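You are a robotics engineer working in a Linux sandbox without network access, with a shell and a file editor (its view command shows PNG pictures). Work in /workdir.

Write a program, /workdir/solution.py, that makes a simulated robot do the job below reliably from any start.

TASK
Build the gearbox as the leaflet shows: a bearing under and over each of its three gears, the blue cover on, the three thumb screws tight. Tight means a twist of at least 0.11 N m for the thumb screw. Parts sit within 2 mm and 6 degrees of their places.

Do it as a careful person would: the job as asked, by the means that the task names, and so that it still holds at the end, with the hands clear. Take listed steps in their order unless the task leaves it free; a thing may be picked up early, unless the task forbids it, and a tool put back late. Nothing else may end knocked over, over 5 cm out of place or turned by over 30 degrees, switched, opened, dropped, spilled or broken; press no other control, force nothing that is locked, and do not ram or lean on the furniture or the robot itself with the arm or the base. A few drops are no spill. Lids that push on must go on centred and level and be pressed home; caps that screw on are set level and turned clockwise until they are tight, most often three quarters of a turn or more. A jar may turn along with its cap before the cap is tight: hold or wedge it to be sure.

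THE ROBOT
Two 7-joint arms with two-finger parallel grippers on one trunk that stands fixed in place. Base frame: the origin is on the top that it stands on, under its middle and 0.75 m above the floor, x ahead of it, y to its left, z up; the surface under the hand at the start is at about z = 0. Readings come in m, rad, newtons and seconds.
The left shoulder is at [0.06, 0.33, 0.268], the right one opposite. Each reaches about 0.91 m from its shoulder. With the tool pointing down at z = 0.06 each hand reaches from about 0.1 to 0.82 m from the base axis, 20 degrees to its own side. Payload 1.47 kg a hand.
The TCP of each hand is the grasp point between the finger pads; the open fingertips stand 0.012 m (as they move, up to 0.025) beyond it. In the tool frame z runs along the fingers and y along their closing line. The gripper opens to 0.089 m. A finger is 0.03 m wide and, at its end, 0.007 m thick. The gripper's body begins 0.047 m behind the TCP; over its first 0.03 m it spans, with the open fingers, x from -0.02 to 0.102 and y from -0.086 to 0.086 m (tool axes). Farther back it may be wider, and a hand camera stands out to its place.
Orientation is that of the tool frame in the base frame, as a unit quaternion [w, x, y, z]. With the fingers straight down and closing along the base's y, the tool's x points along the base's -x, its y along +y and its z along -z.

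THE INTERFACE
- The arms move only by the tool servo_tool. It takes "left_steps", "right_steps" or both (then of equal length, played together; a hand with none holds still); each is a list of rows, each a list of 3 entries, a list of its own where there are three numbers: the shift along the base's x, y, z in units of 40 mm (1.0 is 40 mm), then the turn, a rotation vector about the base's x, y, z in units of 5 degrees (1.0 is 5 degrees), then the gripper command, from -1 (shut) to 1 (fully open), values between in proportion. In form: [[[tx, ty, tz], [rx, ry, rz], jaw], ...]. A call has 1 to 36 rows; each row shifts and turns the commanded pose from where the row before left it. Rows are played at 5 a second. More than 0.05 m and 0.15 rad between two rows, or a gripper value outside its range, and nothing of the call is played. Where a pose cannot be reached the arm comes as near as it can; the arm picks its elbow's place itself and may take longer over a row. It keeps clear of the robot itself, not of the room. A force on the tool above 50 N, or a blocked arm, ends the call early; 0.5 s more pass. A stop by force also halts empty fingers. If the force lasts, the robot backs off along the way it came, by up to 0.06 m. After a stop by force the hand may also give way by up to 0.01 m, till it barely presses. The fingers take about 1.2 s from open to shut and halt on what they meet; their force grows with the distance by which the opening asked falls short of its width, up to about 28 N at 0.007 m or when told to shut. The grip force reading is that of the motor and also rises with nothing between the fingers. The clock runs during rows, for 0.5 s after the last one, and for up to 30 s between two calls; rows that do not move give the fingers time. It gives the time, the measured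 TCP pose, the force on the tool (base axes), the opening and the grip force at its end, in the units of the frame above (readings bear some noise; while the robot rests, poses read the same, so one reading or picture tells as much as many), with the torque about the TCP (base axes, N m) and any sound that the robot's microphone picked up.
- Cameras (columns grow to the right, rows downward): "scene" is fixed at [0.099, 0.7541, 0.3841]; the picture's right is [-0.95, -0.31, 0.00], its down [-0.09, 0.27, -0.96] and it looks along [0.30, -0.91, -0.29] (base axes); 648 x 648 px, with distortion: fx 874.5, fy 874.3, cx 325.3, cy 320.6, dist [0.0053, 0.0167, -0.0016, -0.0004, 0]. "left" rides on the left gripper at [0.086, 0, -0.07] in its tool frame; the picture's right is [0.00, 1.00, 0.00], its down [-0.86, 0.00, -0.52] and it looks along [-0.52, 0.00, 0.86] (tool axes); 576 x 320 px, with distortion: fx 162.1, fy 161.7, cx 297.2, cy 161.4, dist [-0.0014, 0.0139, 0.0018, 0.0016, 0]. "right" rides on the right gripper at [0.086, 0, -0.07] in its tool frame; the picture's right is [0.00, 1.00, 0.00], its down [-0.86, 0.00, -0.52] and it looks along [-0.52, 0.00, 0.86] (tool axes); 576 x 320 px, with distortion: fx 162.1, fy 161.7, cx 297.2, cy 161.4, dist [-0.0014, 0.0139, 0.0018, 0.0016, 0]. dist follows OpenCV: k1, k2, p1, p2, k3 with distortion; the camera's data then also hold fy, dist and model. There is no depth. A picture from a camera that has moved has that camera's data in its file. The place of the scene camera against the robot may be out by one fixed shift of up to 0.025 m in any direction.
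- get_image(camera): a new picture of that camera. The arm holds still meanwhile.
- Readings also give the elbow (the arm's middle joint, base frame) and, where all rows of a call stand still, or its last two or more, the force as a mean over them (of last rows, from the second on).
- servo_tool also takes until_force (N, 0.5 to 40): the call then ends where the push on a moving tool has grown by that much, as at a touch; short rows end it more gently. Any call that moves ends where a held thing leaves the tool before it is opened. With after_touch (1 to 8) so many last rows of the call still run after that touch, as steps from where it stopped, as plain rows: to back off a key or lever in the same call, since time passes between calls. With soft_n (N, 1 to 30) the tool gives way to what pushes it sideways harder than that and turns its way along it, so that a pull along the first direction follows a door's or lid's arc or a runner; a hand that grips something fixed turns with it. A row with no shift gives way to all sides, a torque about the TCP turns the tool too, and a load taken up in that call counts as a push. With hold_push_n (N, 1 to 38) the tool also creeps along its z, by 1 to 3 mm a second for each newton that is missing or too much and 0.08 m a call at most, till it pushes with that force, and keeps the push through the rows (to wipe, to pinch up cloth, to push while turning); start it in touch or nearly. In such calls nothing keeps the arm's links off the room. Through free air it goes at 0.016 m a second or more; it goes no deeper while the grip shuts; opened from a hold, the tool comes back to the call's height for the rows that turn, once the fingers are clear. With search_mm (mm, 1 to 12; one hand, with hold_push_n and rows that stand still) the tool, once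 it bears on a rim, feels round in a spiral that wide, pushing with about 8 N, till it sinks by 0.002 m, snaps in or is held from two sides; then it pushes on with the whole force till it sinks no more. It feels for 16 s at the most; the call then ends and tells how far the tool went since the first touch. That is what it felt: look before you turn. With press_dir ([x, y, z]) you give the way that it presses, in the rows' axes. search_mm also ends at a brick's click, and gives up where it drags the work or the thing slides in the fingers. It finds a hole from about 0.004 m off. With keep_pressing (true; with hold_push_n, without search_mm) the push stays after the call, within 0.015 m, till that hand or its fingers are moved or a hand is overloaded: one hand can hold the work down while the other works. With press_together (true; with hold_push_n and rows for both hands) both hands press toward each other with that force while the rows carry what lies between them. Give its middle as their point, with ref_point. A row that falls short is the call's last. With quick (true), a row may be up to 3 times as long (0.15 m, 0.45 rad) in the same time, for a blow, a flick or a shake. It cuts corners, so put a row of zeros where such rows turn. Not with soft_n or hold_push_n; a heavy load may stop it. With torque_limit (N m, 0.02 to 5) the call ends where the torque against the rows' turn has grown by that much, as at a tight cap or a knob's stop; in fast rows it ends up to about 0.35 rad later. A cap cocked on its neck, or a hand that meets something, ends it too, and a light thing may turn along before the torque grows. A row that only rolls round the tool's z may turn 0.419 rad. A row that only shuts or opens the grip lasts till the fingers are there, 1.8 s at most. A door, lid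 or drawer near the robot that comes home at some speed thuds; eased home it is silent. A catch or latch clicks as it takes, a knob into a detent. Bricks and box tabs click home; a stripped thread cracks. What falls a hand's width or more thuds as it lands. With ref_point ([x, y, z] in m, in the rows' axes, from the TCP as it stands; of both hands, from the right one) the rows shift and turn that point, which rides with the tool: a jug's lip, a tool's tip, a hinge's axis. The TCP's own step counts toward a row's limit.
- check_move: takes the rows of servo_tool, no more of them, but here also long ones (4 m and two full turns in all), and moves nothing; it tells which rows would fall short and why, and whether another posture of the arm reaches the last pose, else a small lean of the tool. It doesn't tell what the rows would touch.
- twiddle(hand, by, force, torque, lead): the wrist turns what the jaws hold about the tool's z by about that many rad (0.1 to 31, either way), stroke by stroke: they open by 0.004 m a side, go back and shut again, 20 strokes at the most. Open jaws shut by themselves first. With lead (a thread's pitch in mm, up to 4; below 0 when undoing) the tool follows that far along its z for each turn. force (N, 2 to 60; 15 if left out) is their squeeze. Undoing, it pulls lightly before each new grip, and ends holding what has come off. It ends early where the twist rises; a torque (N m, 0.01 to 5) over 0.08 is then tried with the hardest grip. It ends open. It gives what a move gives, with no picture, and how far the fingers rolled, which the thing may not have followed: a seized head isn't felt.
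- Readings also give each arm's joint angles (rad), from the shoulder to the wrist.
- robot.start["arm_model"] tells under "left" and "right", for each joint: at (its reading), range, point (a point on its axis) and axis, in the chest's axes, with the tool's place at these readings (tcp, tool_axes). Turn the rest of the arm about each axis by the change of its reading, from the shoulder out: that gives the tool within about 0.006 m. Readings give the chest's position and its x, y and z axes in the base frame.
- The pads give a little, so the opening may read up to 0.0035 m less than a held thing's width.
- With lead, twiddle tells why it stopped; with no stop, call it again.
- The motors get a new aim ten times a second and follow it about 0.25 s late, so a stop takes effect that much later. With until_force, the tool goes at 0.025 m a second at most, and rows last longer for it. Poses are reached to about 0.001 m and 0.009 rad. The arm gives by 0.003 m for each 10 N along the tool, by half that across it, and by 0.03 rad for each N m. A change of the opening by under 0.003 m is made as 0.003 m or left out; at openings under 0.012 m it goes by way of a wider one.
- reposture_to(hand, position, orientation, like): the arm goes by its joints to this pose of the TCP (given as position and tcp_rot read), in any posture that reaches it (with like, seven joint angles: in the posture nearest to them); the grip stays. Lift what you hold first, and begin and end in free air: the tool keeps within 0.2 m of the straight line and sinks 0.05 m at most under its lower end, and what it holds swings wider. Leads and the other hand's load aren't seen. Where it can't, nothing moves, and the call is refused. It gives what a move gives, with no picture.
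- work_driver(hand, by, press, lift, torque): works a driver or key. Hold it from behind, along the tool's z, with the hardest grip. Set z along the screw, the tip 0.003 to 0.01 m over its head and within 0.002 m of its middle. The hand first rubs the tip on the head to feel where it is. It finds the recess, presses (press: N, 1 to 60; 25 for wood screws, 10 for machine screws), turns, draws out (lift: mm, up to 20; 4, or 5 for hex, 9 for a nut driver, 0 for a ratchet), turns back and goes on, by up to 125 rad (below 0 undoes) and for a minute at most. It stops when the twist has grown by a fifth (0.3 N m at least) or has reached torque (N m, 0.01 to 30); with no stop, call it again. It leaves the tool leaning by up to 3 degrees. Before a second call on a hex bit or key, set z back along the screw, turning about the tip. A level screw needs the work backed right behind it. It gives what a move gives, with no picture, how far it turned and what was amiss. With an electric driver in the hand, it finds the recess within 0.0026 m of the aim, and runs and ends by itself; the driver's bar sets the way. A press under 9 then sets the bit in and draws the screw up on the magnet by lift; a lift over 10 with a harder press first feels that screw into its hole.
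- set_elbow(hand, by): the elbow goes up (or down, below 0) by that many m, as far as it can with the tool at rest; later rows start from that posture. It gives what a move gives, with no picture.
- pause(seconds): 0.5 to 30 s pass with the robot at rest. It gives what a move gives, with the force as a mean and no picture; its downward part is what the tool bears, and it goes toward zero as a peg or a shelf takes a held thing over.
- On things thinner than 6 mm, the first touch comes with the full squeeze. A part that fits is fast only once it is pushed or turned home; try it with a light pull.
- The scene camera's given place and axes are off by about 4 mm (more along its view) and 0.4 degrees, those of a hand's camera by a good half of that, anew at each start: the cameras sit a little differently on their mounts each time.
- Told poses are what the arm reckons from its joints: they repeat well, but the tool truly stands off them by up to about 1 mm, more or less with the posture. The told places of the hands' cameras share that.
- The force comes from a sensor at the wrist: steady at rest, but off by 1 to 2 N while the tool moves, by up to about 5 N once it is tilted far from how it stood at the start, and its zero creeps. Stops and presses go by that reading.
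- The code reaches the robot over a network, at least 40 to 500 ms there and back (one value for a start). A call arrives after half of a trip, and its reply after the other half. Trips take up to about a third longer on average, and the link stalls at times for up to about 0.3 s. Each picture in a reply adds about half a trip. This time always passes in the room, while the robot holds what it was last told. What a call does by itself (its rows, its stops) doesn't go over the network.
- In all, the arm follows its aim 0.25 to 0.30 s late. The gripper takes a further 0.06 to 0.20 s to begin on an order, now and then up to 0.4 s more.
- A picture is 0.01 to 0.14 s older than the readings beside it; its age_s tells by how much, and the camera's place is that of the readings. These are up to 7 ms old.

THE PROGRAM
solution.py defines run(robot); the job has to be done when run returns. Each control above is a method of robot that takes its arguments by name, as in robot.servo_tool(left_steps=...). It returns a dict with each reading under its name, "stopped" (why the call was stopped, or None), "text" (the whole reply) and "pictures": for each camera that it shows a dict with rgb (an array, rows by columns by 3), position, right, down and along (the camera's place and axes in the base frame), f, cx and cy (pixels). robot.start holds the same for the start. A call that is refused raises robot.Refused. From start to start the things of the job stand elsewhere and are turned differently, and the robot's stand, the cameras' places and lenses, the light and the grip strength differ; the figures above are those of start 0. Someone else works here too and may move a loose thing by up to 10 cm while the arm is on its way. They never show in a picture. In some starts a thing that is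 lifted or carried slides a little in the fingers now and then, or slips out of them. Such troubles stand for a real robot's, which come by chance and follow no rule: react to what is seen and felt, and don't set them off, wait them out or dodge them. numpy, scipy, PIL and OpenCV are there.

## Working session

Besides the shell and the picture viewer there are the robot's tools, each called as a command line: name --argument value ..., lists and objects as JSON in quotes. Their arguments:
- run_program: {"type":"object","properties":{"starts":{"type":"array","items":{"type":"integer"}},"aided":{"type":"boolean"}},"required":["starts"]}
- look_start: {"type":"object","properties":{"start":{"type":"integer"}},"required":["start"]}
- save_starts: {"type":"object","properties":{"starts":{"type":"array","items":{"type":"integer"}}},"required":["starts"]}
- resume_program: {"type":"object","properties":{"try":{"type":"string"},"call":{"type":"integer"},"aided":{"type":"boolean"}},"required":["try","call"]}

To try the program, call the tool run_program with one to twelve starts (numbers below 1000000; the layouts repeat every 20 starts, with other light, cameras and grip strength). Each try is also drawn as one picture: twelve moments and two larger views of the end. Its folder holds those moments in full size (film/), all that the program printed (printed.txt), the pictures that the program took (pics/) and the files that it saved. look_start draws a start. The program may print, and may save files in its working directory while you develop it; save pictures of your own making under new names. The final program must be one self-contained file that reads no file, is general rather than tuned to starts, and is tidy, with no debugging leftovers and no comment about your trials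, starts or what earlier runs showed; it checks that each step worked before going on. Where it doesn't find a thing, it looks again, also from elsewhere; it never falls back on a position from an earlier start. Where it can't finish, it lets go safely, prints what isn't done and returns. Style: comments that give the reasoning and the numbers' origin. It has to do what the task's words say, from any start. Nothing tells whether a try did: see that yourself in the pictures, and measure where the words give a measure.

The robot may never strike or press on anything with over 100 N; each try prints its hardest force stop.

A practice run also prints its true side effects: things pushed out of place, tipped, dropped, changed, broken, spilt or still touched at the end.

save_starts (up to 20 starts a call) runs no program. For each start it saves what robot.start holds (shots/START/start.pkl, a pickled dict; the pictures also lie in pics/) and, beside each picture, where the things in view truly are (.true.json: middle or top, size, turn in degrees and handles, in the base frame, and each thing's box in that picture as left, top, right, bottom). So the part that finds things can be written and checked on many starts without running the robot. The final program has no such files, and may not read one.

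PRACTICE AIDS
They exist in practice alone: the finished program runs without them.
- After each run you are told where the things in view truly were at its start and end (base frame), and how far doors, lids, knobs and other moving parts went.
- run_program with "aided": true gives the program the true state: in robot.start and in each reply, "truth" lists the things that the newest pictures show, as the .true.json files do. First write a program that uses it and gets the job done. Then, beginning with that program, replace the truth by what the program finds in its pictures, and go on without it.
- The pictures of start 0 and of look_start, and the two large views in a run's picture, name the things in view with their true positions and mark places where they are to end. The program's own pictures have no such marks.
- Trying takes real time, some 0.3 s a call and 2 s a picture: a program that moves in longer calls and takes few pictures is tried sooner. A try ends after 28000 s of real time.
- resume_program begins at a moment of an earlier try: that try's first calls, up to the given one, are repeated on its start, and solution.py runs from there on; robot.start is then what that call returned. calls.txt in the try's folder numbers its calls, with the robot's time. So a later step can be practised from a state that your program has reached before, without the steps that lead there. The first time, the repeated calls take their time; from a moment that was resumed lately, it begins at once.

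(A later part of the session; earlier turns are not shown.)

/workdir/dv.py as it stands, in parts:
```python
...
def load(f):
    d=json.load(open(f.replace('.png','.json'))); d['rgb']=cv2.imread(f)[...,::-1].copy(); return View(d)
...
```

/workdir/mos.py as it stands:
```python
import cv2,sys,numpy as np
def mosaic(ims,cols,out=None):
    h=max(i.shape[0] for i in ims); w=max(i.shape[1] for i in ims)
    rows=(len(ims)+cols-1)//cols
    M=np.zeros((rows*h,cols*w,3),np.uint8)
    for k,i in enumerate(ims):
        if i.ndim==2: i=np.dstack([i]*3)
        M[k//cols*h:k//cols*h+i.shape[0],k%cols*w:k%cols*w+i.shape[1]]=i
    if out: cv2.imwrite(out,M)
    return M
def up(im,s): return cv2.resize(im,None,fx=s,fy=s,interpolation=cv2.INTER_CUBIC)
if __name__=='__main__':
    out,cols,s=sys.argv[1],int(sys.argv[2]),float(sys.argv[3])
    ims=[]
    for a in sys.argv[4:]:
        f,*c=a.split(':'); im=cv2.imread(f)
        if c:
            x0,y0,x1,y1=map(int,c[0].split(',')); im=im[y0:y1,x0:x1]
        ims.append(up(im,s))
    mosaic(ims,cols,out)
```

run_program --starts '[0,1,2,3]'

```text
start 0: the program ran to its end; ended at 1040 s after 581 calls; force stops 0; side effects: none; picture: runs/012_start0/film.png
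truly, at the start (base frame, m): large bearing middle [0.265, 0.055, 0.028], turned -90.0 degrees; large bearing middle [0.265, 0.115, 0.028], turned -90.0 degrees; small bearing middle [0.265, -0.2, 0.028], turned -90.0 degrees; small bearing middle [0.265, -0.25, 0.028], turned -90.0 degrees; small bearing middle [0.325, -0.2, 0.028], turned -90.0 degrees; small bearing middle [0.325, -0.25, 0.028], turned -90.0 degrees; differential gear middle [0.188, -0.126, 0.018], turned 156.0 degrees; idler shaft middle [0.446, 0.173, 0.028], turned 145.0 degrees; idler gear middle [0.176, 0.089, 0.005], turned -77.0 degrees; top shaft middle [0.258, 0.207, 0.022], turned -151.0 degrees; gearbox cover middle [0.423, -0.217, 0.032], turned -5.0 degrees; thumb screw middle [0.302, 0.134, 0.024], turned -113.0 degrees; thumb screw middle [0.461, 0.137, 0.024], turned -77.0 degrees; thumb screw middle [0.465, 0.049, 0.024], turned 23.0 degrees; lower gearbox half middle [0.35, -0.069, 0.023], turned -90.0 degrees; gearbox leaflet middle [0.617, -0.064, 0.133], turned -90.0 degrees
truly, at the end (base frame, m): differential gear middle [0.35, -0.046, 0.036], turned -112.0 degrees; top shaft middle [0.35, -0.109, 0.042], turned 179.0 degrees; gearbox cover middle [0.35, -0.068, 0.045], turned -90.0 degrees; thumb screw middle [0.302, 0.134, 0.024], turned -113.0 degrees; thumb screw middle [0.461, 0.137, 0.024], turned -77.0 degrees; thumb screw middle [0.35, -0.009, 0.044], turned 78.0 degrees; lower gearbox half middle [0.35, -0.068, 0.023], turned -90.0 degrees; gearbox parts board middle [0.35, -0.075, 0.015], turned -90.0 degrees; gearbox leaflet middle [0.617, -0.064, 0.133], turned -90.0 degrees; gear grease tub middle [0.61, -0.62, 0.015], turned -85.0 degrees
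Again: the hand did not get to the housing
Again: the hand did not get to the housing
solution.py:1211: RuntimeWarning: invalid value encountered in arcsin
  lean, roll = angle_between(tool.axis, -Z), np.degrees(np.arcsin(abs(tool.R[2, 1])))
Again: the hand did not get to the housing
Again: the hand did not get to the housing
Again: the hand did not get to the housing
Again: the hand did not get to the housing
Again: the hand did not get to the housing
calls 581 sim 1040.2 wall 908 cpu 56 {'servo_tool': 753, 'get_image': 74, 'check_move': 8}

start 1: the program ran to its end; ended at 735 s after 442 calls; force stops 0; side effects: none; picture: runs/012_start1/film.png
truly, at the start (base frame, m): large bearing middle [0.265, 0.205, 0.028], turned -90.0 degrees; large bearing middle [0.265, 0.265, 0.028], turned -90.0 degrees; small bearing middle [0.265, -0.05, 0.028], turned -90.0 degrees; small bearing middle [0.265, -0.1, 0.028], turned -90.0 degrees; small bearing middle [0.325, -0.05, 0.028], turned -90.0 degrees; small bearing middle [0.325, -0.1, 0.028], turned -90.0 degrees; differential gear middle [0.268, 0.328, 0.033], turned -26.0 degrees; idler shaft middle [0.217, 0.066, 0.028], turned -162.0 degrees; idler gear middle [0.218, 0.19, 0.021], turned -121.0 degrees; top shaft middle [0.351, 0.358, 0.022], turned -177.0 degrees; gearbox cover middle [0.422, -0.089, 0.032], turned -90.0 degrees; thumb screw middle [0.132, 0.257, 0.008], turned 55.0 degrees; thumb screw middle [0.452, 0.273, 0.024], turned 69.0 degrees; thumb screw middle [0.457, 0.195, 0.024], turned -135.0 degrees; lower gearbox half middle [0.35, 0.081, 0.023], turned -90.0 degrees; gearbox parts board middle [0.35, 0.075, 0.015], turned -90.0 degrees
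truly, at the end (base frame, m): differential gear middle [0.351, 0.102, 0.036], turned -41.0 degrees; top shaft middle [0.35, 0.039, 0.042], turned 139.0 degrees; gearbox cover middle [0.35, 0.081, 0.045], turned -90.0 degrees; thumb screw middle [0.132, 0.257, 0.008], turned 55.0 degrees; thumb screw middle [0.453, 0.273, 0.024], turned -5.0 degrees; thumb screw middle [0.35, 0.14, 0.044], turned 83.0 degrees; lower gearbox half middle [0.35, 0.081, 0.023], turned -90.0 degrees; gearbox parts board middle [0.35, 0.075, 0.015], turned -90.0 degrees; gearbox leaflet middle [0.626, 0.08, 0.133], turned -91.0 degrees; copper grease tub middle [0.595, -0.535, 0.015], turned -100.0 degrees; gear grease tub middle [0.61, -0.47, 0.015], turned -85.0 degrees
calls 442 sim 734.7 wall 639 cpu 47 {'servo_tool': 515, 'get_image': 62, 'check_move': 5}

start 2: the program ran to its end; ended at 888 s after 497 calls; force stops 0; side effects: none; picture: runs/012_start2/film.png
truly, at the start (base frame, m): large bearing middle [0.265, 0.055, 0.028], turned -90.0 degrees; large bearing middle [0.265, 0.115, 0.028], turned -90.0 degrees; small bearing middle [0.265, -0.2, 0.028], turned -90.0 degrees; small bearing middle [0.265, -0.25, 0.028], turned -90.0 degrees; small bearing middle [0.325, -0.2, 0.028], turned -90.0 degrees; small bearing middle [0.325, -0.25, 0.028], turned -90.0 degrees; differential gear middle [0.368, 0.216, 0.017], turned -138.0 degrees; idler shaft middle [0.421, -0.142, 0.028], turned 6.0 degrees; idler gear middle [0.309, 0.085, 0.021], turned 113.0 degrees; top shaft middle [0.266, 0.183, 0.038], turned -118.0 degrees; gearbox cover middle [0.42, -0.29, 0.032], turned 57.0 degrees; thumb screw middle [0.276, -0.106, 0.024], turned -151.0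 degrees; thumb screw middle [0.283, -0.164, 0.024], turned 154.0 degrees; thumb screw middle [0.221, -0.135, 0.024], turned 125.0 degrees; lower gearbox half middle [0.35, -0.069, 0.023], turned -90.0 degrees; gearbox leaflet middle [0.631, -0.035, 0.133], turned -90.0 degrees
truly, at the end (base frame, m): differential gear middle [0.35, -0.046, 0.036], turned -169.0 degrees; top shaft middle [0.35, -0.109, 0.042], turned -132.0 degrees; gearbox cover middle [0.35, -0.068, 0.045], turned -90.0 degrees; thumb screw middle [0.35, -0.008, 0.044], turned 49.0 degrees; thumb screw middle [0.283, -0.163, 0.024], turned 81.0 degrees; thumb screw middle [0.222, -0.135, 0.024], turned 53.0 degrees; lower gearbox half middle [0.35, -0.068, 0.023], turned -90.0 degrees; gearbox parts board middle [0.35, -0.075, 0.015], turned -90.0 degrees; gearbox leaflet middle [0.631, -0.035, 0.133], turned -90.0 degrees; gear grease tub middle [0.61, -0.62, 0.015], turned -85.0 degrees
solution.py:1211: RuntimeWarning: invalid value encountered in arcsin
  lean, roll = angle_between(tool.axis, -Z), np.degrees(np.arcsin(abs(tool.R[2, 1])))
Again: the hand did not get to the housing
Again: the hand did not get to the housing
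calls 497 sim 888.0 wall 835 cpu 56 {'servo_tool': 686, 'get_image': 67, 'check_move': 6}

start 3: the program ran to its end; ended at 908 s after 442 calls; force stops 0; side effects: none; picture: runs/012_start3/film.png
truly, at the start (base frame, m): large bearing middle [0.265, 0.055, 0.028], turned -90.0 degrees; large bearing middle [0.265, 0.115, 0.028], turned -90.0 degrees; small bearing middle [0.265, -0.2, 0.028], turned -90.0 degrees; small bearing middle [0.265, -0.25, 0.028], turned -90.0 degrees; small bearing middle [0.325, -0.2, 0.028], turned -90.0 degrees; small bearing middle [0.325, -0.25, 0.028], turned -90.0 degrees; differential gear middle [0.188, -0.044, 0.018], turned 29.0 degrees; idler shaft middle [0.211, 0.031, 0.028], turned -154.0 degrees; idler gear middle [0.35, 0.158, 0.021], turned 148.0 degrees; top shaft middle [0.369, 0.219, 0.022], turned 21.0 degrees; gearbox cover middle [0.422, -0.239, 0.032], turned -90.0 degrees; thumb screw middle [0.231, 0.116, 0.024], turned -18.0 degrees; thumb screw middle [0.397, 0.093, 0.024], turned 25.0 degrees; thumb screw middle [0.246, 0.154, 0.024], turned -148.0 degrees; lower gearbox half middle [0.35, -0.069, 0.023], turned -90.0 degrees; gearbox parts board middle [0.35, -0.075, 0.015], turned -90.0 degrees
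truly, at the end (base frame, m): large bearing middle [0.35, -0.047, 0.04], turned -90.0 degrees; small bearing middle [0.351, -0.11, 0.039], turned -75.0 degrees; small bearing middle [0.351, -0.086, 0.04], turned -60.0 degrees; differential gear middle [0.35, -0.047, 0.036], turned 118.0 degrees; idler shaft middle [0.351, -0.086, 0.031], turned -140.0 degrees; idler gear middle [0.351, -0.086, 0.031], turned 149.0 degrees; top shaft middle [0.35, -0.11, 0.042], turned -10.0 degrees; gearbox cover middle [0.351, -0.069, 0.045], turned -90.0 degrees; thumb screw middle [0.231, 0.116, 0.024], turned -18.0 degrees; thumb screw middle [0.35, -0.009, 0.044], turned 107.0 degrees; thumb screw middle [0.246, 0.154, 0.024], turned -148.0 degrees; lower gearbox half middle [0.35, -0.069, 0.023], turned -90.0 degrees; gearbox parts board middle [0.35, -0.075, 0.015], turned -90.0 degrees; gearbox leaflet middle [0.625, -0.112, 0.133], turned -89.0 degrees
calls 442 sim 906.8 wall 743 cpu 50 {'servo_tool': 597, 'get_image': 80, 'check_move': 6}
```

```bash
cd /workdir && cut -c1-190 runs/012_start1/trace.txt | sed -n '9,400p' | grep -v "=== check"
```

```text
#84 t154 found the top shaft's lower bearing [ -24.85 -125.14   27.5 ] [0. 0. 1.] 0.79
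#87 t163 plan small bearing right 1.03 0 pick [0. 0.]/-90 place [0. 0.]/-90 29.0 19 [-6.    0.   21.76]
#89 t170 take small bearing [-0.19  0.73  0.  ] 0.68 0.79 True
#99 t183 gripped 18.9 [-0.14 -0.25 -0.09] [0.3, 0.2, 0.1]
#102 t187 load small bearing 18.9 [0.67 0.67 0.67] [-0.05  0.06  0.13] [-0.6   0.64  6.65] True
#102 t187 housing [ 0.09 -0.05  0.  ] -0.03 0.79 True
#106 t192   feel start [0.4  0.52 6.65] [0.1, -0.1, 0.3] 18.9
#107 t195   feel down [-0.11  0.12  0.25] [0.0, 0.0, 0.7] 18.9
#113 t203 seated [ 0.19  0.65  0.28 -1.06  1.76  0.02] 0.8 0.8
#119 t214 found the idler's lower bearing [ -84.89 -124.78   27.5 ] [0. 0. 1.] 0.79
#120 t214 plan small bearing right 0.0 0 pick [0. 0.]/-90 place [0. 0.]/-90 29.0 19 [ 0.    0.   21.76]
#122 t216 take small bearing [-0.29  0.06  0.  ] 0.66 0.79 True
#128 t224 gripped 18.9 [-0.02  0.51 -0.35] [0.2, -0.2, 0.1]
#131 t229 load small bearing 18.9 [0.51 0.5  0.53] [0.16 0.14 0.06] [0.13 0.74 4.21] True
#131 t229 housing [0.18 0.   0.  ] 0.06 0.82 True
#133 t232   feel start [0.19 0.19 6.96] [0.3, -0.1, 0.1] 18.9
#134 t234   feel down [0.29 0.29 0.26] [0.1, -0.2, 2.1] 18.9
#140 t242 seated [ 0.29  0.13 -0.2  -2.29  0.11  0.01] 0.78 0.8
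#146 t252 found the differential's lower bearing [-85.05 130.34  27.5 ] [0. 0. 1.] 0.78
#147 t252 plan large bearing right 0.05 0 pick [0. 0.]/-75 place [0. 0.]/-90 34.0 24 [ 0.    0.   21.68]
#149 t256 take large bearing [-0.  0.  0.] 0.71 0.78 True
#159 t268 gripped 23.1 [ 0.06  0.53 -0.41] [0.0, -0.4, 0.3]
#162 t273 load large bearing 23.1 [0.48 0.47 0.48] [ 0.59  0.38 -0.05] [ 0.32  0.86 -0.43] True
#162 t273 housing [ 0.1  -0.07  0.  ] 0.12 0.8 True
#166 t278   feel start [ 0.15 -1.01  6.19] [0.1, -0.5, 0.2] 23.1
#167 t280   feel down [ 0.25 -0.41  2.89] [0.3, -0.4, 0.4] 23.1
#168 t281   feel {'hold_push_n': 5} [ 0.25 -0.21  2.99] [-2.0, -3.4, 6.8] 23.1
#169 t282   feel down [-0.25 -0.21  1.39] [0.2, -0.6, 0.6] 23.1
#175 t290 seated [ 0.17 -0.45 -0.77  0.61 -0.13  0.  ] 0.73 0.74
#181 t300 found the idler shaft [-133.01   -9.     27.85] [0. 0. 1.] 0.63
#182 t300 plan idler shaft right 0.0 0 pick [0. 0.]/-75 place [0. 0.]/-90 19.6 9.6 [ 0.   0.  12.8]
#184 t304 take idler shaft [-0.09  0.32  0.  ] 0.66 0.63 True
#190 t312 gripped 9.5 [-0.22 -0.01 -0.14] [0.1, -0.4, 0.5]
#193 t317 load idler shaft 9.5 [0.03 0.03 0.08] [-0.06 -0.03 -0.03] [-0.77 -1.04 -0.19] True
#193 t317 housing [ 0.24 -0.7   0.  ] -0.0 0.81 True
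#195 t320   feel start [ 0.26 -0.04  9.62] [0.2, -0.4, 0.5] 9.5
#196 t323   feel down [-0.14  0.26  0.22] [-0.2, -0.8, 3.2] 9.5
#202 t331 seated [ 0.5   0.15 -0.72 -1.04 -0.11 -0.03] 0.54 0.59
#208 t341 found the differential gear [-81.99 253.27  32.35] [-0. -0.  1.] 0.92
#209 t341 plan differential gear right 4.02 0 pick [0. 0.]/-75 place [0. 0.]/-90 24.6 14.6 [ 0.    0.   11.93]
#211 t344 take differential gear [0.01 0.   0.  ] 0.9 0.92 True
#216 t352 gripped 14.5 [-0.34 -0.11 -0.02] [0.4, -0.4, 0.7]
#219 t358 load differential gear 14.5 [0.68 0.68 0.7 ] [-0.09 -0.09  0.6 ] [-0.61 -0.29  3.6 ] True
#219 t358 housing [ 0.27 -0.78  0.  ] 0.08 0.77 True
#223 t363   feel start [-0.39  0.18 10.09] [-0.1, -0.5, 0.3] 14.5
#224 t366   feel down [-0.39  0.38  0.69] [-0.3, -0.9, 2.9] 14.5
#230 t374 seated [-0.09  0.11 -0.03 -0.59 -0.39  0.  ] 0.88 0.88
#238 t394 found the top shaft [  0.99 283.14  21.8 ] [-0.  0.  1.] 0.67
#239 t394 plan top shaft left 0.04 0 pick [0. 0.]/135 place [0. 0.]/90 19.6 9.6 [ 0.   0.  15.3]
#241 t396 take top shaft [0.19 0.09 0.  ] 0.67 0.67 True
#247 t406 gripped 9.5 [-0.1   0.68 -1.05] [-0.2, 0.0, 0.8]
#250 t413 load top shaft 9.5 [0.11 0.1  0.13] [-0.42 -0.16 -0.41] [-1.44 -2.09  5.76] True
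#250 t413 housing [ 0.33 -0.5   0.  ] -0.06 0.77 True
#254 t418   feel start [0.02 0.42 9.58] [0.0, 0.0, -0.1] 9.5
#255 t421   feel down [-0.38  0.22  0.78] [-0.2, 0.1, 0.9] 9.5
#261 t430 seated [-0.16  0.16 -0.14  1.06  0.32 -0.  ] 0.62 0.62
#269 t450 found the idler gear [-132.19  115.09   21.  ] [-0.  0.  1.] 0.69
#270 t450 plan idler gear right 0.03 0 pick [0. 0.]/-75 place [0. 0.]/-90 37.0 27 [ 0.    0.   19.28]
#272 t453 take idler gear [0.37 0.18 0.  ] 0.77 0.69 True
#275 t458 gripped 27.2 [ 0.17 -0.27 -0.19] [-0.1, -0.7, 0.9]
#278 t463 load idler gear 27.2 [0.68 0.74 0.73] [-0.86 -0.15  0.91] [-2.33  1.68  3.38] True
#278 t463 housing [ 0.27 -0.96  0.  ] -0.04 0.82 True
#280 t466   feel start [-0.    0.13 19.71] [0.1, -0.4, 0.6] 27.2
#281 t471   feel down [ 0.2  -0.37 -0.09] [0.0, -0.3, 0.8] 27.2
#287 t479 seated [ 0.18 -0.48  0.51 -2.22 -0.51 -0.19] 0.51 0.51
#293 t489 found the idler's upper bearing [ -24.98 -174.91   27.5 ] [0. 0. 1.] 0.76
#294 t489 plan small bearing right 0.02 0 pick [0. 0.]/-105 place [0. 0.]/-90 29.0 19 [ 0.    0.   19.96]
#296 t492 take small bearing [0.14 0.57 0.  ] 0.69 0.76 True
#302 t501 gripped 18.4 [ 0.23 -0.43 -0.15] [0.2, -0.2, 0.7]
#305 t506 load small bearing 18.4 [0.53 0.57 0.54] [-0.35 -0.19 -0.07] [-0.04 -0.61 -3.4 ] True
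#305 t506 housing [ 0.27 -0.94  0.  ] -0.02 0.83 True
#309 t511   feel start [-0.08  0.49  9.42] [0.3, -0.3, 0.7] 18.4
#310 t514   feel down [-0.58  0.09  0.02] [0.1, -0.1, 1.2] 18.4
#316 t522 seated [-0.39 -0.02  0.09 -2.99 -2.59 -0.11] 0.72 0.74
#322 t532 found the top shaft's upper bearing [ -84.98 -174.67   27.5 ] [0. 0. 1.] 0.77
#323 t532 plan small bearing right 0.02 0 pick [0. 0.]/-90 place [0. 0.]/-90 29.0 19 [ 0.    0.   19.96]
#325 t536 take small bearing [-0.15  0.17  0.  ] 0.66 0.77 True
#328 t541 gripped 18.9 [-0.2  -0.07 -0.48] [0.3, -0.3, 1.0]
#331 t546 load small bearing 18.9 [0.69 0.67 0.65] [-0.64 -0.26  0.75] [-0.65 -0.17  3.05] True
#331 t546 housing [ 0.25 -0.86  0.  ] -0.03 0.8 True
#335 t551   feel start [-0.58 -0.92 29.01] [0.3, -0.5, 0.7] 18.9
#336 t558   feel down [-0.38 -0.32  0.41] [0.0, 0.0, 1.3] 18.9
#342 t566 seated [-0.32 -0.4   0.3  -2.31  1.92 -0.11] 0.49 0.49
#348 t577 found the differential's upper bearing [-84.83 190.18  27.5 ] [0. 0. 1.] 0.79
#349 t577 plan large bearing right 1.14 0 pick [0. 0.]/-75 place [0. 0.]/-90 34.0 24 [ 0.    0.   19.88]
#351 t579 take large bearing [-0.08  0.09  0.  ] 0.73 0.79 True
#354 t584 gripped 23.1 [0.04 0.05 0.43] [0.4, -0.1, 0.8]
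#357 t589 load large bearing 23.1 [0.61 0.62 0.62] [-0.11 -0.25 -0.66] [ 0.31 -0.77 -4.17] True
#357 t589 housing [ 0.08 -0.66  0.  ] -0.09 0.74 True
#360 t592   feel start [ 0.17 -0.18 18.42] [0.1, 0.1, 0.9] 23.1
#361 t594   feel down [-0.03  0.22 15.52] [0.3, 0.1, 0.9] 23.1
#362 t595   feel {'hold_push_n': 5} [ 0.67 -0.28 13.72] [-0.1, 0.2, 1.0] 23.1
#363 t599   feel down [ 0.57  0.02 -0.18] [0.2, 0.1, 1.5] 23.1
#369 t607 seated [ 0.21  0.16  1.73  1.14 -2.02 -0.03] 0.68 0.74
#375 t617 found the cover [  72.19 -163.85   33.5 ] [0. 0. 1.] 0.78
#376 t617 plan cover right 0.14 0 pick [0. 0.]/-90 place [0. 0.]/-90 24.0 14 [ 0.    0.   13.42]
#378 t621 take cover [0.19 0.04 0.  ] 0.82 0.78 True
#381 t626 gripped 13.9 [ 0.27  0.14 -0.24] [0.5, 0.1, 0.8]
#384 t632 load cover 13.9 [0.86 0.86 0.86] [-0.22 -0.47  0.24] [-0.1  -0.84  0.51] True
#384 t632 housing [-0.07 -0.84  0.  ] -0.15 0.58 True
#385 t633   feel start [ 0.1   0.18 22.31] [0.4, -0.1, 0.5] 13.9
#386 t639   feel down [-0.1   0.68  0.61] [0.4, -0.1, 1.6] 13.9
#392 t647 seated [ 0.    0.3   0.94 -0.2  -0.6  -0.1 ] 0.74 0.74
#400 t667 found thumb screw 1 [106.28 119.33  23.93] [0.46 0.89 0.  ] 0.61
#400 t667 no plan thumb screw 0 0
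#401 t667 plan thumb screw left 0.51 0 pick [0. 0.]/63 place [0. 0.]/60 14.0 4 [-10.     0.    19.01]
#403 t672 take thumb screw [ 0.76 -0.43  0.  ] 0.56 0.61 True
#409 t680 gripped 4.4 [ 0.27 -0.24  0.51] [0.1, 0.1, 0.5]
#425 t702 found thumb screw 1 [100.09  80.64  23.92] [0.49 0.87 0.  ] 0.6
#426 t702 plan thumb screw left 4.27 0 pick [-17.  10.]/-120 place [-70.   0.]/90 26.0 16 [10.    0.   20.95]
#428 t705 take thumb screw [0.18 0.32 0.  ] 0.43 0.6 True
#431 t711 gripped 15.6 [-0.2   0.54 -0.64] [-0.2, 0.4, 0.2]
#434 t719 load thumb screw 15.6 [0.61 0.61 0.64] [-0.04  0.06 -0.02] [-0.87  1.24  0.77] True
#434 t719 cover [ 0.38 -0.85 28.5 ] -0.28 0.69 True
#435 t721   feel start [ 0.18  0.24 11.85] [0.0, 1.6, -0.1] 15.6
#436 t724   feel down [-0.42  0.04 -1.35] [0.2, 1.9, -0.4] 15.6
#442 t735 seated [-1.    0.27 -1.84  1.4   1.94 -0.03] 0.38 0.43
```

```bash
cd /workdir && for s in 0 2; do echo == $s; grep -B3 -A1 "SETBACK" runs/012_start$s/trace.txt | cut -c1-260 | head -40; done; for s in 0 2 3; do echo == $s; grep "seated" runs/012_start$s/trace.txt | cut -c1-120; done
```

```text
== 0
#396 t702 take thumb screw [0.18 0.16 0.  ] 0.41 0.6 True
#402 t711 gripped 16.0 [ 0.8  -0.22 -0.5 ] [0.1, 0.3, -1.0]
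   #404 servo_tool: the left forearm leant on something, up to 24 N | stops so far: 1 | stopped in row 21 (left hand): the arm was blocked; the commanded pose is now the measured one
#404 t718 SETBACK the hand did not get to the housing [ -2.38  88.21 105.43]
   #406 servo_tool: the left forearm leant on something, up to 4 N | stops so far: 1
--
#425 t754 gripped 15.6 [ 0.08  0.25 -0.62] [0.0, 0.7, -1.2]
   #426 servo_tool: stops so far: 1
   #427 servo_tool: the left forearm leant on something, up to 18 N | stops so far: 2 | stopped in row 21 (left hand): the arm was blocked; the commanded pose is now the measured one
#427 t760 SETBACK the hand did not get to the housing [ -1.94  88.74 104.74]
   #429 servo_tool: stops so far: 2
--
#450 t799 gripped 15.6 [-0.05  0.44  0.41] [-0.1, 0.4, -1.4]
   #451 servo_tool: stops so far: 2
   #452 servo_tool: the left forearm leant on something, up to 16 N | stops so far: 3 | stopped in row 21 (left hand): the arm was blocked; the commanded pose is now the measured one
#452 t805 SETBACK the hand did not get to the housing [ -0.48  89.7  104.97]
   #454 servo_tool: stops so far: 3
--
#474 t843 gripped 15.6 [-0.65 -0.54 -0.5 ] [-0.7, 1.0, -1.3]
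   #475 servo_tool: stops so far: 3
   #476 servo_tool: the left forearm leant on something, up to 39 N | stops so far: 4 | stopped in row 21 (left hand): the arm was blocked; the commanded pose is now the measured one
#476 t849 SETBACK the hand did not get to the housing [ -0.84  88.4  106.26]
   #478 servo_tool: stops so far: 4
--
#498 t887 gripped 15.6 [-0.27  0.17  0.65] [0.3, 0.4, -1.5]
   #499 servo_tool: stops so far: 4
   #500 servo_tool: the left forearm leant on something, up to 20 N | stops so far: 5 | stopped in row 22 (left hand): the arm was blocked; the commanded pose is now the measured one
#500 t894 SETBACK the hand did not get to the housing [ -1.08  89.87 104.77]
   #502 servo_tool: stops so far: 5
--
#519 t928 gripped 15.6 [0.07 0.14 0.69] [-0.1, 0.6, -1.8]
   #520 servo_tool: stops so far: 5
   #521 servo_tool: the left forearm leant on something, up to 22 N | stops so far: 6 | stopped in row 21 (left hand): the arm was blocked; the commanded pose is now the measured one
#521 t934 SETBACK the hand did not get to the housing [ -2.14  89.45 103.8 ]
   #523 servo_tool: stops so far: 6
--
#544 t972 gripped 15.6 [0.04 0.67 0.78] [0.5, 0.7, -2.2]
   #545 servo_tool: stops so far: 6
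   #546 servo_tool: the left forearm leant on something, up to 47 N | stops so far: 7 | stopped in row 21 (left hand): the arm was blocked; the commanded pose is now the measured one
#546 t979 SETBACK the hand did not get to the housing [ -1.8   89.5  103.09]
== 2
#431 t761 plan thumb screw right 5.73 0 pick [-15.  26.]/-149 place [-43. -42.]/135 26.0 16 [10.    0.   20.95]
#433 t766 take thumb screw [ 0.8  -0.24  0.  ] 0.41 0.47 True
#437 t773 gripped 15.6 [ 0.12 -0.25  0.26] [-0.2, 0.3, -0.2]
#439 t779 SETBACK the hand did not get to the housing [  5.58  38.37 124.2 ]
#452 t800 found thumb screw 1 [-40.2   99.85  23.89] [ 0.87 -0.49  0.  ] 0.51
--
#457 t815 take thumb screw [0.78 0.84 0.  ] 0.33 0.51 True
#460 t821 gripped 15.6 [ 0.32 -0.06  0.35] [-0.5, -0.1, 0.1]
   #462 servo_tool: the left forearm leant on something, up to 23 N | stops so far: 1 | stopped in row 18 (left hand): the arm was blocked (forearm on something outside); the commanded pose is now the measured one
#462 t827 SETBACK the hand did not get to the housing [  0.18  87.93 108.45]
   #464 servo_tool: stops so far: 1
== 0
#108 t210 seated [ 0.21  0.34 -0.22  1.31 -1.73  0.01] 0.8 0.81
#137 t260 seated [-0.14  0.   -0.34  0.6   0.14 -0.07] 0.78 0.78
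#161 t297 seated [-0.01  0.45 -0.4   1.12  0.99 -0.02] 0.74 0.75
#189 t341 seated [ 0.34  0.04 -0.72 -0.67 -0.93 -0.01] 0.56 0.57
#218 t388 seated [-0.08 -1.27  0.46 -0.02  0.58  0.01] 0.87 0.9
#243 t438 seated [ 0.54  0.1   0.68 -0.63  0.34  0.06] 0.64 0.67
#270 t482 seated [-0.38 -0.33 -1.2  -0.84 -1.67 -0.14] 0.48 0.48
#299 t524 seated [-0.34 -0.55 -0.48 -0.51  1.7   0.02] 0.77 0.8
#328 t579 seated [-0.8  -0.7   0.48  2.99 -1.59 -0.1 ] 0.54 0.56
#354 t621 seated [0.55 0.66 0.63 1.17 1.13 0.15] 0.7 0.75
#385 t676 seated [0.56 0.09 0.75 0.18 0.5  0.06] 0.74 0.75
#581 t1040 seated [-1.15  0.53 -2.15  2.14  1.18 -0.05] 0.33 0.39
== 2
#107 t214 seated [ 0.01  0.52 -0.41  1.19  0.65 -0.01] 0.72 0.72
#137 t265 seated [-0.45  0.73 -0.76 -0.21  1.92 -0.05] 0.73 0.75
#166 t307 seated [-0.12  0.5  -0.91  0.51  1.97 -0.03] 0.7 0.71
#192 t348 seated [ 0.22 -0.29 -1.06 -0.32 -0.03 -0.  ] 0.51 0.53
#219 t393 seated [ 0.44 -0.12  0.18 -0.35 -0.16 -0.03] 0.87 0.87
#248 t442 seated [-0.23 -0.34 -0.04  0.4  -0.94  0.  ] 0.64 0.67
#277 t488 seated [ 0.45  0.11  0.35  1.18  0.27 -0.01] 0.39 0.4
#308 t541 seated [ 0.05 -0.92 -0.22 -0.95  1.75  0.05] 0.68 0.72
#339 t599 seated [ 0.27  0.42 -0.03  2.03 -1.02 -0.04] 0.55 0.57
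#369 t647 seated [-0.16  1.12 -0.38 -1.46 -3.52 -0.08] 0.68 0.69
#405 t715 seated [ 0.77  1.14  0.8  -0.09  0.29  0.18] 0.67 0.73
#497 t888 seated [-1.09  0.06 -1.81  2.56 -0.21 -0.03] 0.32 0.5
== 3
#111 t250 seated [-0.16 -0.42  0.09 -1.42  1.44  0.03] 0.75 0.76
#142 t311 seated [-0.18  0.23 -0.59 -0.32  1.49  0.07] 0.79 0.79
#166 t356 seated [-0.43  0.2  -0.78  0.78  1.39  0.06] 0.74 0.74
#190 t402 seated [ 0.03 -0.18 -1.01  1.49 -0.32  0.01] 0.54 0.56
#215 t455 seated [-0.4  -0.51 -0.07 -0.17 -0.76  0.1 ] 0.88 0.89
#245 t514 seated [ 0.18 -0.46  0.02  0.01 -0.75 -0.19] 0.64 0.67
#275 t571 seated [ 0.56  0.33 -0.89  2.67 -1.09  0.1 ] 0.42 0.42
#304 t631 seated [ 0.72  0.23 -0.19 -2.82  3.58 -0.03] 0.75 0.75
#336 t699 seated [-0.66  0.43 -0.53  2.59 -1.26 -0.11] 0.56 0.58
#367 t756 seated [ 0.13 -0.43  0.9   2.33  2.1  -0.01] 0.74 0.75
#413 t850 seated [0.69 0.29 1.05 0.07 0.06 0.32] 0.72 0.74
#442 t907 seated [-0.7   0.08 -1.77 -1.2   0.74  0.01] 0.39 0.48
```

```bash
cd /workdir && ls runs/012_start0/ runs/012_start0/film && grep "plan thumb\|no plan" runs/012_start*/trace.txt | cut -c1-170 && python3 - <<'E'
import pickle,numpy as np
np.set_printoptions(suppress=True,precision=4,linewidth=200)
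s=pickle.load(open('shots/0/start.pkl','rb'))
print(s.keys())
for k,v in s['arm_model']['left'].items(): print(k,np.array(v))
for i in range(20):
    s=pickle.load(open(f'shots/{i}/start.pkl','rb')); print(i,s['chest position'],np.array(s['arm_model']['left']['point'][0]),np.array(s['arm_model']['right']['point'][0]),s['left_joint angles'])
E
```

```text
runs/012_start0/:
calls.txt
film
film.png
log.pkl
pics
printed.txt
solution.py
trace.txt

runs/012_start0/film:
00_0s.png
01_44s.png
02_72s.png
03_119s.png
04_181s.png
05_253s.png
06_317s.png
07_449s.png
08_559s.png
09_775s.png
10_907s.png
11_1040s.png
runs/012_start0/trace.txt:#394 t695 plan thumb screw left 4.46 0 pick [18.  8.]/115 place [-70.  -0.]/90 26.0 16 [10.    0.   20.95]
runs/012_start0/trace.txt:#418 t741 plan thumb screw left 7.34 0 pick [20. -0.]/89 place [-70.  -0.]/90 21.0 16 [10.    0.   20.95]
runs/012_start0/trace.txt:#442 t785 plan thumb screw left 7.33 0 pick [20.  0.]/91 place [-70.  -0.]/90 21.0 16 [10.    0.   20.95]
runs/012_start0/trace.txt:#466 t829 plan thumb screw left 7.34 0 pick [20. -0.]/89 place [-70.  -0.]/90 21.0 16 [10.    0.   20.95]
runs/012_start0/trace.txt:#490 t873 plan thumb screw left 7.63 0 pick [28. -1.]/88 place [-70.  -0.]/90 21.0 16 [10.    0.   20.95]
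runs/012_start0/trace.txt:#514 t918 plan thumb screw left 7.34 0 pick [20. -0.]/90 place [-70.  -0.]/90 21.0 16 [10.    0.   20.95]
runs/012_start0/trace.txt:#535 t958 plan thumb screw left 5.33 0 pick [20.  0.]/91 place [-70.  -0.]/90 26.0 16 [10.    0.   20.95]
runs/012_start0/trace.txt:#560 t1002 plan thumb screw left 6.94 0 pick [30. -1.]/89 place [-60.  -0.]/90 21.0 16 [10.    0.   20.95]
runs/012_start1/trace.txt:#400 t667 no plan thumb screw 0 0
runs/012_start1/trace.txt:#401 t667 plan thumb screw left 0.51 0 pick [0. 0.]/63 place [0. 0.]/60 14.0 4 [-10.     0.    19.01]
runs/012_start1/trace.txt:#426 t702 plan thumb screw left 4.27 0 pick [-17.  10.]/-120 place [-70.   0.]/90 26.0 16 [10.    0.   20.95]
runs/012_start2/trace.txt:#411 t726 no plan thumb screw 0 0
runs/012_start2/trace.txt:#412 t726 plan thumb screw right 3.05 0 pick [0. 0.]/-135 place [0. 0.]/-150 26.0 16 [ 0.    0.   19.45]
runs/012_start2/trace.txt:#431 t761 plan thumb screw right 5.73 0 pick [-15.  26.]/-149 place [-43. -42.]/135 26.0 16 [10.    0.   20.95]
runs/012_start2/trace.txt:#455 t809 plan thumb screw left 4.73 0 pick [10. 17.]/150 place [-70.   0.]/90 26.0 16 [10.    0.   20.95]
runs/012_start2/trace.txt:#476 t848 plan thumb screw left 5.33 0 pick [ 17. -10.]/59 place [-61.  35.]/60 26.0 16 [10.    0.   20.95]
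runs/012_start3/trace.txt:#420 t863 plan thumb screw right 2.56 0 pick [41. 18.]/-66 place [-39. -23.]/-60 26.0 16 [-10.     0.    20.95]
dict_keys(['stopped', 'text', 'time', 'left_position', 'left_tcp_rot', 'left_force', 'left_torque', 'left_gripper_width', 'left_grip_force', 'left_joint angles', 'left_elbow', 'right_position', 'right_tcp_rot', 'right_force', 'right_torque', 'right_gripper_width', 'right_grip_force', 'right_joint angles', 'right_elbow', 'chest position', 'chest axes', 'pictures', 'arm_model'])
at [ 1.0786 -0.5643 -0.4295  2.1918 -0.2257  1.4748 -2.4098]
range [[-3.0543  3.0543]
 [-2.0246  2.0595]
 [-3.0543  3.0543]
 [-0.0524  3.1591]
 [-3.0543  3.0543]
 [-1.6581  3.1067]
 [-3.0543  3.0543]]
point [[ 0.06    0.33    0.    ]
 [ 0.06    0.33    0.    ]
 [-0.014   0.4681  0.2476]
 [ 0.0243  0.4429  0.2731]
 [ 0.295   0.2232  0.3154]
 [ 0.295   0.2232  0.3154]
 [ 0.3515  0.1725  0.2183]]
axis [[ 0.      0.     -1.    ]
 [ 0.8813  0.4725  0.    ]
 [ 0.2527 -0.4713 -0.845 ]
 [ 0.635   0.7397 -0.2227]
 [-0.7408  0.6648  0.0962]
 [ 0.6679  0.7442  0.0001]
 [ 0.0002 -0.0003  1.    ]]
slides [False False False False False False False]
tcp [0.3515 0.1725 0.0685]
tool_axes [[-1.     -0.0004  0.0002]
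 [-0.0004  1.      0.0003]
 [-0.0002  0.0003 -1.    ]]
0 [0.0, 0.0, 0.2681] [0.06 0.33 0.  ] [ 0.06 -0.33  0.  ] [1.079, -0.564, -0.429, 2.192, -0.225, 1.475, -2.41]
1 [-0.0001, 0.0001, 0.2682] [0.06 0.33 0.  ] [ 0.06 -0.33  0.  ] [-0.52, -0.284, 0.01, 2.073, 0.003, 1.354, 2.63]
2 [0.0001, 0.0001, 0.2682] [0.06 0.33 0.  ] [ 0.06 -0.33  0.  ] [1.286, -0.382, -0.845, 2.1, -0.291, 1.311, -2.587]
3 [-0.0001, -0.0, 0.2679] [0.06 0.33 0.  ] [ 0.06 -0.33  0.  ] [1.33, -0.379, -0.805, 2.166, -0.283, 1.258, -2.491]
4 [-0.0, -0.0001, 0.2679] [0.06 0.33 0.  ] [ 0.06 -0.33  0.  ] [1.07, -0.45, -0.415, 2.182, -0.18, 1.381, -2.412]
5 [0.0001, 0.0001, 0.2681] [0.06 0.33 0.  ] [ 0.06 -0.33  0.  ] [-0.757, -0.353, 0.237, 2.192, 0.086, 1.293, 2.587]
6 [0.0, 0.0001, 0.2678] [0.06 0.33 0.  ] [ 0.06 -0.33  0.  ] [1.04, -0.356, -0.374, 2.168, -0.133, 1.309, -2.419]
7 [-0.0, -0.0001, 0.268] [0.06 0.33 0.  ] [ 0.06 -0.33  0.  ] [1.136, -0.735, -0.648, 2.213, -0.415, 1.555, -2.508]
8 [-0.0001, -0.0001, 0.2681] [0.06 0.33 0.  ] [ 0.06 -0.33  0.  ] [1.148, -0.77, -0.634, 2.173, -0.424, 1.625, -2.503]
9 [0.0, 0.0001, 0.268] [0.06 0.33 0.  ] [ 0.06 -0.33  0.  ] [1.199, -0.731, -0.719, 2.286, -0.457, 1.463, -2.464]
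10 [-0.0001, -0.0001, 0.268] [0.06 0.33 0.  ] [ 0.06 -0.33  0.  ] [0.852, -0.173, -0.349, 2.028, -0.061, 1.276, -2.616]
11 [-0.0, 0.0002, 0.2681] [0.06 0.33 0.  ] [ 0.06 -0.33  0.  ] [1.382, -1.098, -0.681, 2.236, -0.623, 1.838, -2.302]
12 [-0.0001, -0.0001, 0.2681] [0.06 0.33 0.  ] [ 0.06 -0.33  0.  ] [1.417, -0.789, -0.81, 2.204, -0.541, 1.546, -2.346]
13 [0.0, -0.0, 0.268] [0.06 0.33 0.  ] [ 0.06 -0.33  0.  ] [1.44, -0.768, -0.796, 2.133, -0.52, 1.599, -2.351]
14 [0.0, 0.0, 0.268] [0.06 0.33 0.  ] [ 0.06 -0.33  0.  ] [1.014, -0.66, -0.555, 2.128, -0.328, 1.592, -2.59]
15 [-0.0, -0.0001, 0.268] [0.06 0.33 0.  ] [ 0.06 -0.33  0.  ] [1.15, -0.63, -0.681, 2.246, -0.384, 1.424, -2.51]
16 [-0.0001, 0.0002, 0.268] [0.06 0.33 0.  ] [ 0.06 -0.33  0.  ] [1.115, -0.709, -0.627, 2.185, -0.391, 1.564, -2.527]
17 [0.0001, -0.0001, 0.2682] [0.06 0.33 0.  ] [ 0.06 -0.33  0.  ] [1.316, -0.759, -0.738, 2.175, -0.482, 1.578, -2.412]
18 [-0.0001, 0.0, 0.268] [0.06 0.33 0.  ] [ 0.06 -0.33  0.  ] [0.944, -0.527, -0.728, 2.248, -0.353, 1.319, -2.763]
19 [0.0, -0.0, 0.268] [0.06 0.33 0.  ] [ 0.06 -0.33  0.  ] [0.827, -0.248, -0.152, 1.927, -0.038, 1.463, -2.457]
```

```bash
cd /workdir && python3 mos.py view/a.png 2 0.9 runs/012_start0/film/09_775s.png runs/012_start0/film/10_907s.png
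```

```text
(no output)
```

View /workdir/view/a.png

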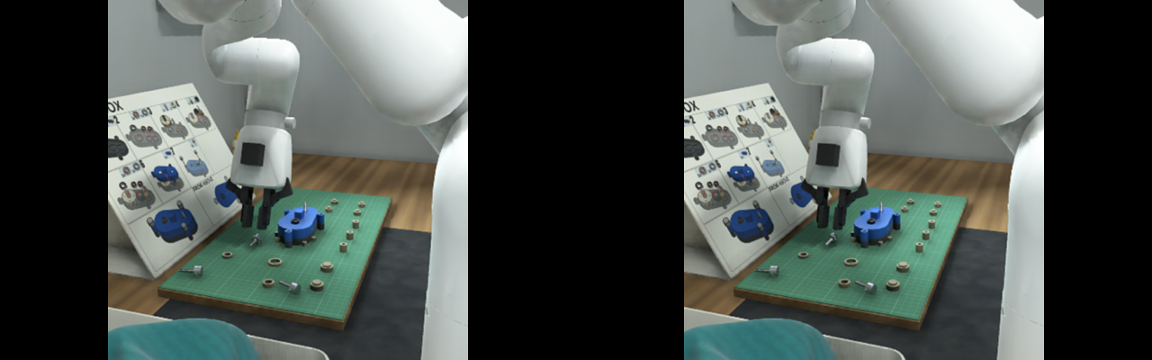

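```bash
cd /workdir && cat > solution.py <<'E'
def run(robot):
    print(robot.start['text'])
    for c in ('scene','right'):
        robot.get_image(camera=c)
E
sed -n 400,406p runs/012_start0/calls.txt
```

```text
400 708.0 s servo_tool
401 709.0 s servo_tool
402 711.0 s servo_tool
403 712.7 s servo_tool
404 717.5 s servo_tool
405 717.7 s check_move
406 722.6 s servo_tool
```

resume_program --try "012_start0" --call 404

```text
start 0: the program ran to its end; ended at 718 s after 2 calls; force stops 0; side effects: gearbox screw is still touched; picture: runs/013_start0/film.png
truly, at the start (base frame, m): large bearing middle [0.265, 0.055, 0.028], turned -90.0 degrees; large bearing middle [0.265, 0.115, 0.028], turned -90.0 degrees; small bearing middle [0.265, -0.2, 0.028], turned -90.0 degrees; small bearing middle [0.265, -0.25, 0.028], turned -90.0 degrees; small bearing middle [0.325, -0.2, 0.028], turned -90.0 degrees; small bearing middle [0.325, -0.25, 0.028], turned -90.0 degrees; differential gear middle [0.188, -0.126, 0.018], turned 156.0 degrees; idler shaft middle [0.446, 0.173, 0.028], turned 145.0 degrees; idler gear middle [0.176, 0.089, 0.005], turned -77.0 degrees; top shaft middle [0.258, 0.207, 0.022], turned -151.0 degrees; gearbox cover middle [0.423, -0.217, 0.032], turned -5.0 degrees; thumb screw middle [0.302, 0.134, 0.024], turned -113.0 degrees; thumb screw middle [0.461, 0.137, 0.024], turned -77.0 degrees; thumb screw middle [0.465, 0.049, 0.024], turned 23.0 degrees; lower gearbox half middle [0.35, -0.069, 0.023], turned -90.0 degrees; gearbox leaflet middle [0.617, -0.064, 0.133], turned -90.0 degrees
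truly, at the end (base frame, m): large bearing middle [0.35, -0.046, 0.023], turned -90.0 degrees; large bearing middle [0.35, -0.046, 0.04], turned -75.0 degrees; small bearing middle [0.35, -0.086, 0.023], turned -75.0 degrees; small bearing middle [0.35, -0.109, 0.039], turned -75.0 degrees; small bearing middle [0.35, -0.11, 0.022], turned -75.0 degrees; small bearing middle [0.35, -0.086, 0.04], turned -60.0 degrees; differential gear middle [0.35, -0.046, 0.036], turned -112.0 degrees; idler shaft middle [0.35, -0.086, 0.031], turned 117.0 degrees; idler gear middle [0.35, -0.086, 0.031], turned -122.0 degrees; top shaft middle [0.35, -0.109, 0.042], turned 179.0 degrees; gearbox cover middle [0.35, -0.068, 0.045], turned -90.0 degrees; thumb screw middle [0.302, 0.134, 0.024], turned -113.0 degrees; thumb screw middle [0.461, 0.137, 0.024], turned -77.0 degrees; thumb screw middle [0.348, -0.009, 0.094], turned 72.0 degrees; lower gearbox half middle [0.35, -0.068, 0.023], turned -90.0 degrees; gearbox parts board middle [0.35, -0.075, 0.015], turned -90.0 degrees
time: 717.5
left_position: [0.3473, 0.0132, 0.1054]
left_tcp_rot: [-0.406, -0.577, 0.579, -0.409]
left_force: [-1.6, 1.3, 1.1]
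left_torque: [0.1, -0.1, 0.25]
left_gripper_width: 0.016
left_grip_force: 28.0
left_joint angles: [-1.117, 1.398, 1.061, 2.693, -1.107, -0.045, -0.852]
left_elbow: [0.2301, 0.5731, 0.2931]
right_position: [0.3303, -0.4686, 0.3301]
right_tcp_rot: [0.003, -0.706, 0.708, -0.002]
right_force: [0.3, 0.5, -0.4]
right_torque: [-0.08, 0.04, 0.01]
right_gripper_width: 0.0699
right_grip_force: 0.0
right_joint angles: [-0.784, -0.623, 0.218, 2.288, 0.133, 1.459, 0.953]
right_elbow: [-0.0238, -0.2312, 0.536]
left joints allow a turn about the tool's z of: [2.443, -5.934]
the left forearm leant on something, up to 24 N
chest position: [0.0, 0.0, 0.2681]
chest axes: [[1.0, 0.0, 0.0001], [0.0, 1.0, 0.0001], [-0.0001, -0.0001, 1.0]]
stops so far: 1
stopped in row 21 (left hand): the arm was blocked; the commanded pose is now the measured one
```

```bash
cd /workdir && ls runs/013_start0/pics | head; python3 mos.py view/a.png 2 1 runs/013_start0/pics/*scene.png 2>/dev/null; python3 - <<'E'
import glob,cv2,numpy as np
from mos import mosaic
F=sorted(glob.glob('/workdir/runs/013_start0/pics/*.png')); print(F)
mosaic([cv2.imread([f for f in F if 'scene' in f][-1]),cv2.imread([f for f in F if 'right' in f][-1])],2,'view/a.png')
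E
```

```text
450_scene.json
450_scene.png
451_right.json
451_right.png
['/workdir/runs/013_start0/pics/450_scene.png', '/workdir/runs/013_start0/pics/451_right.png']
```

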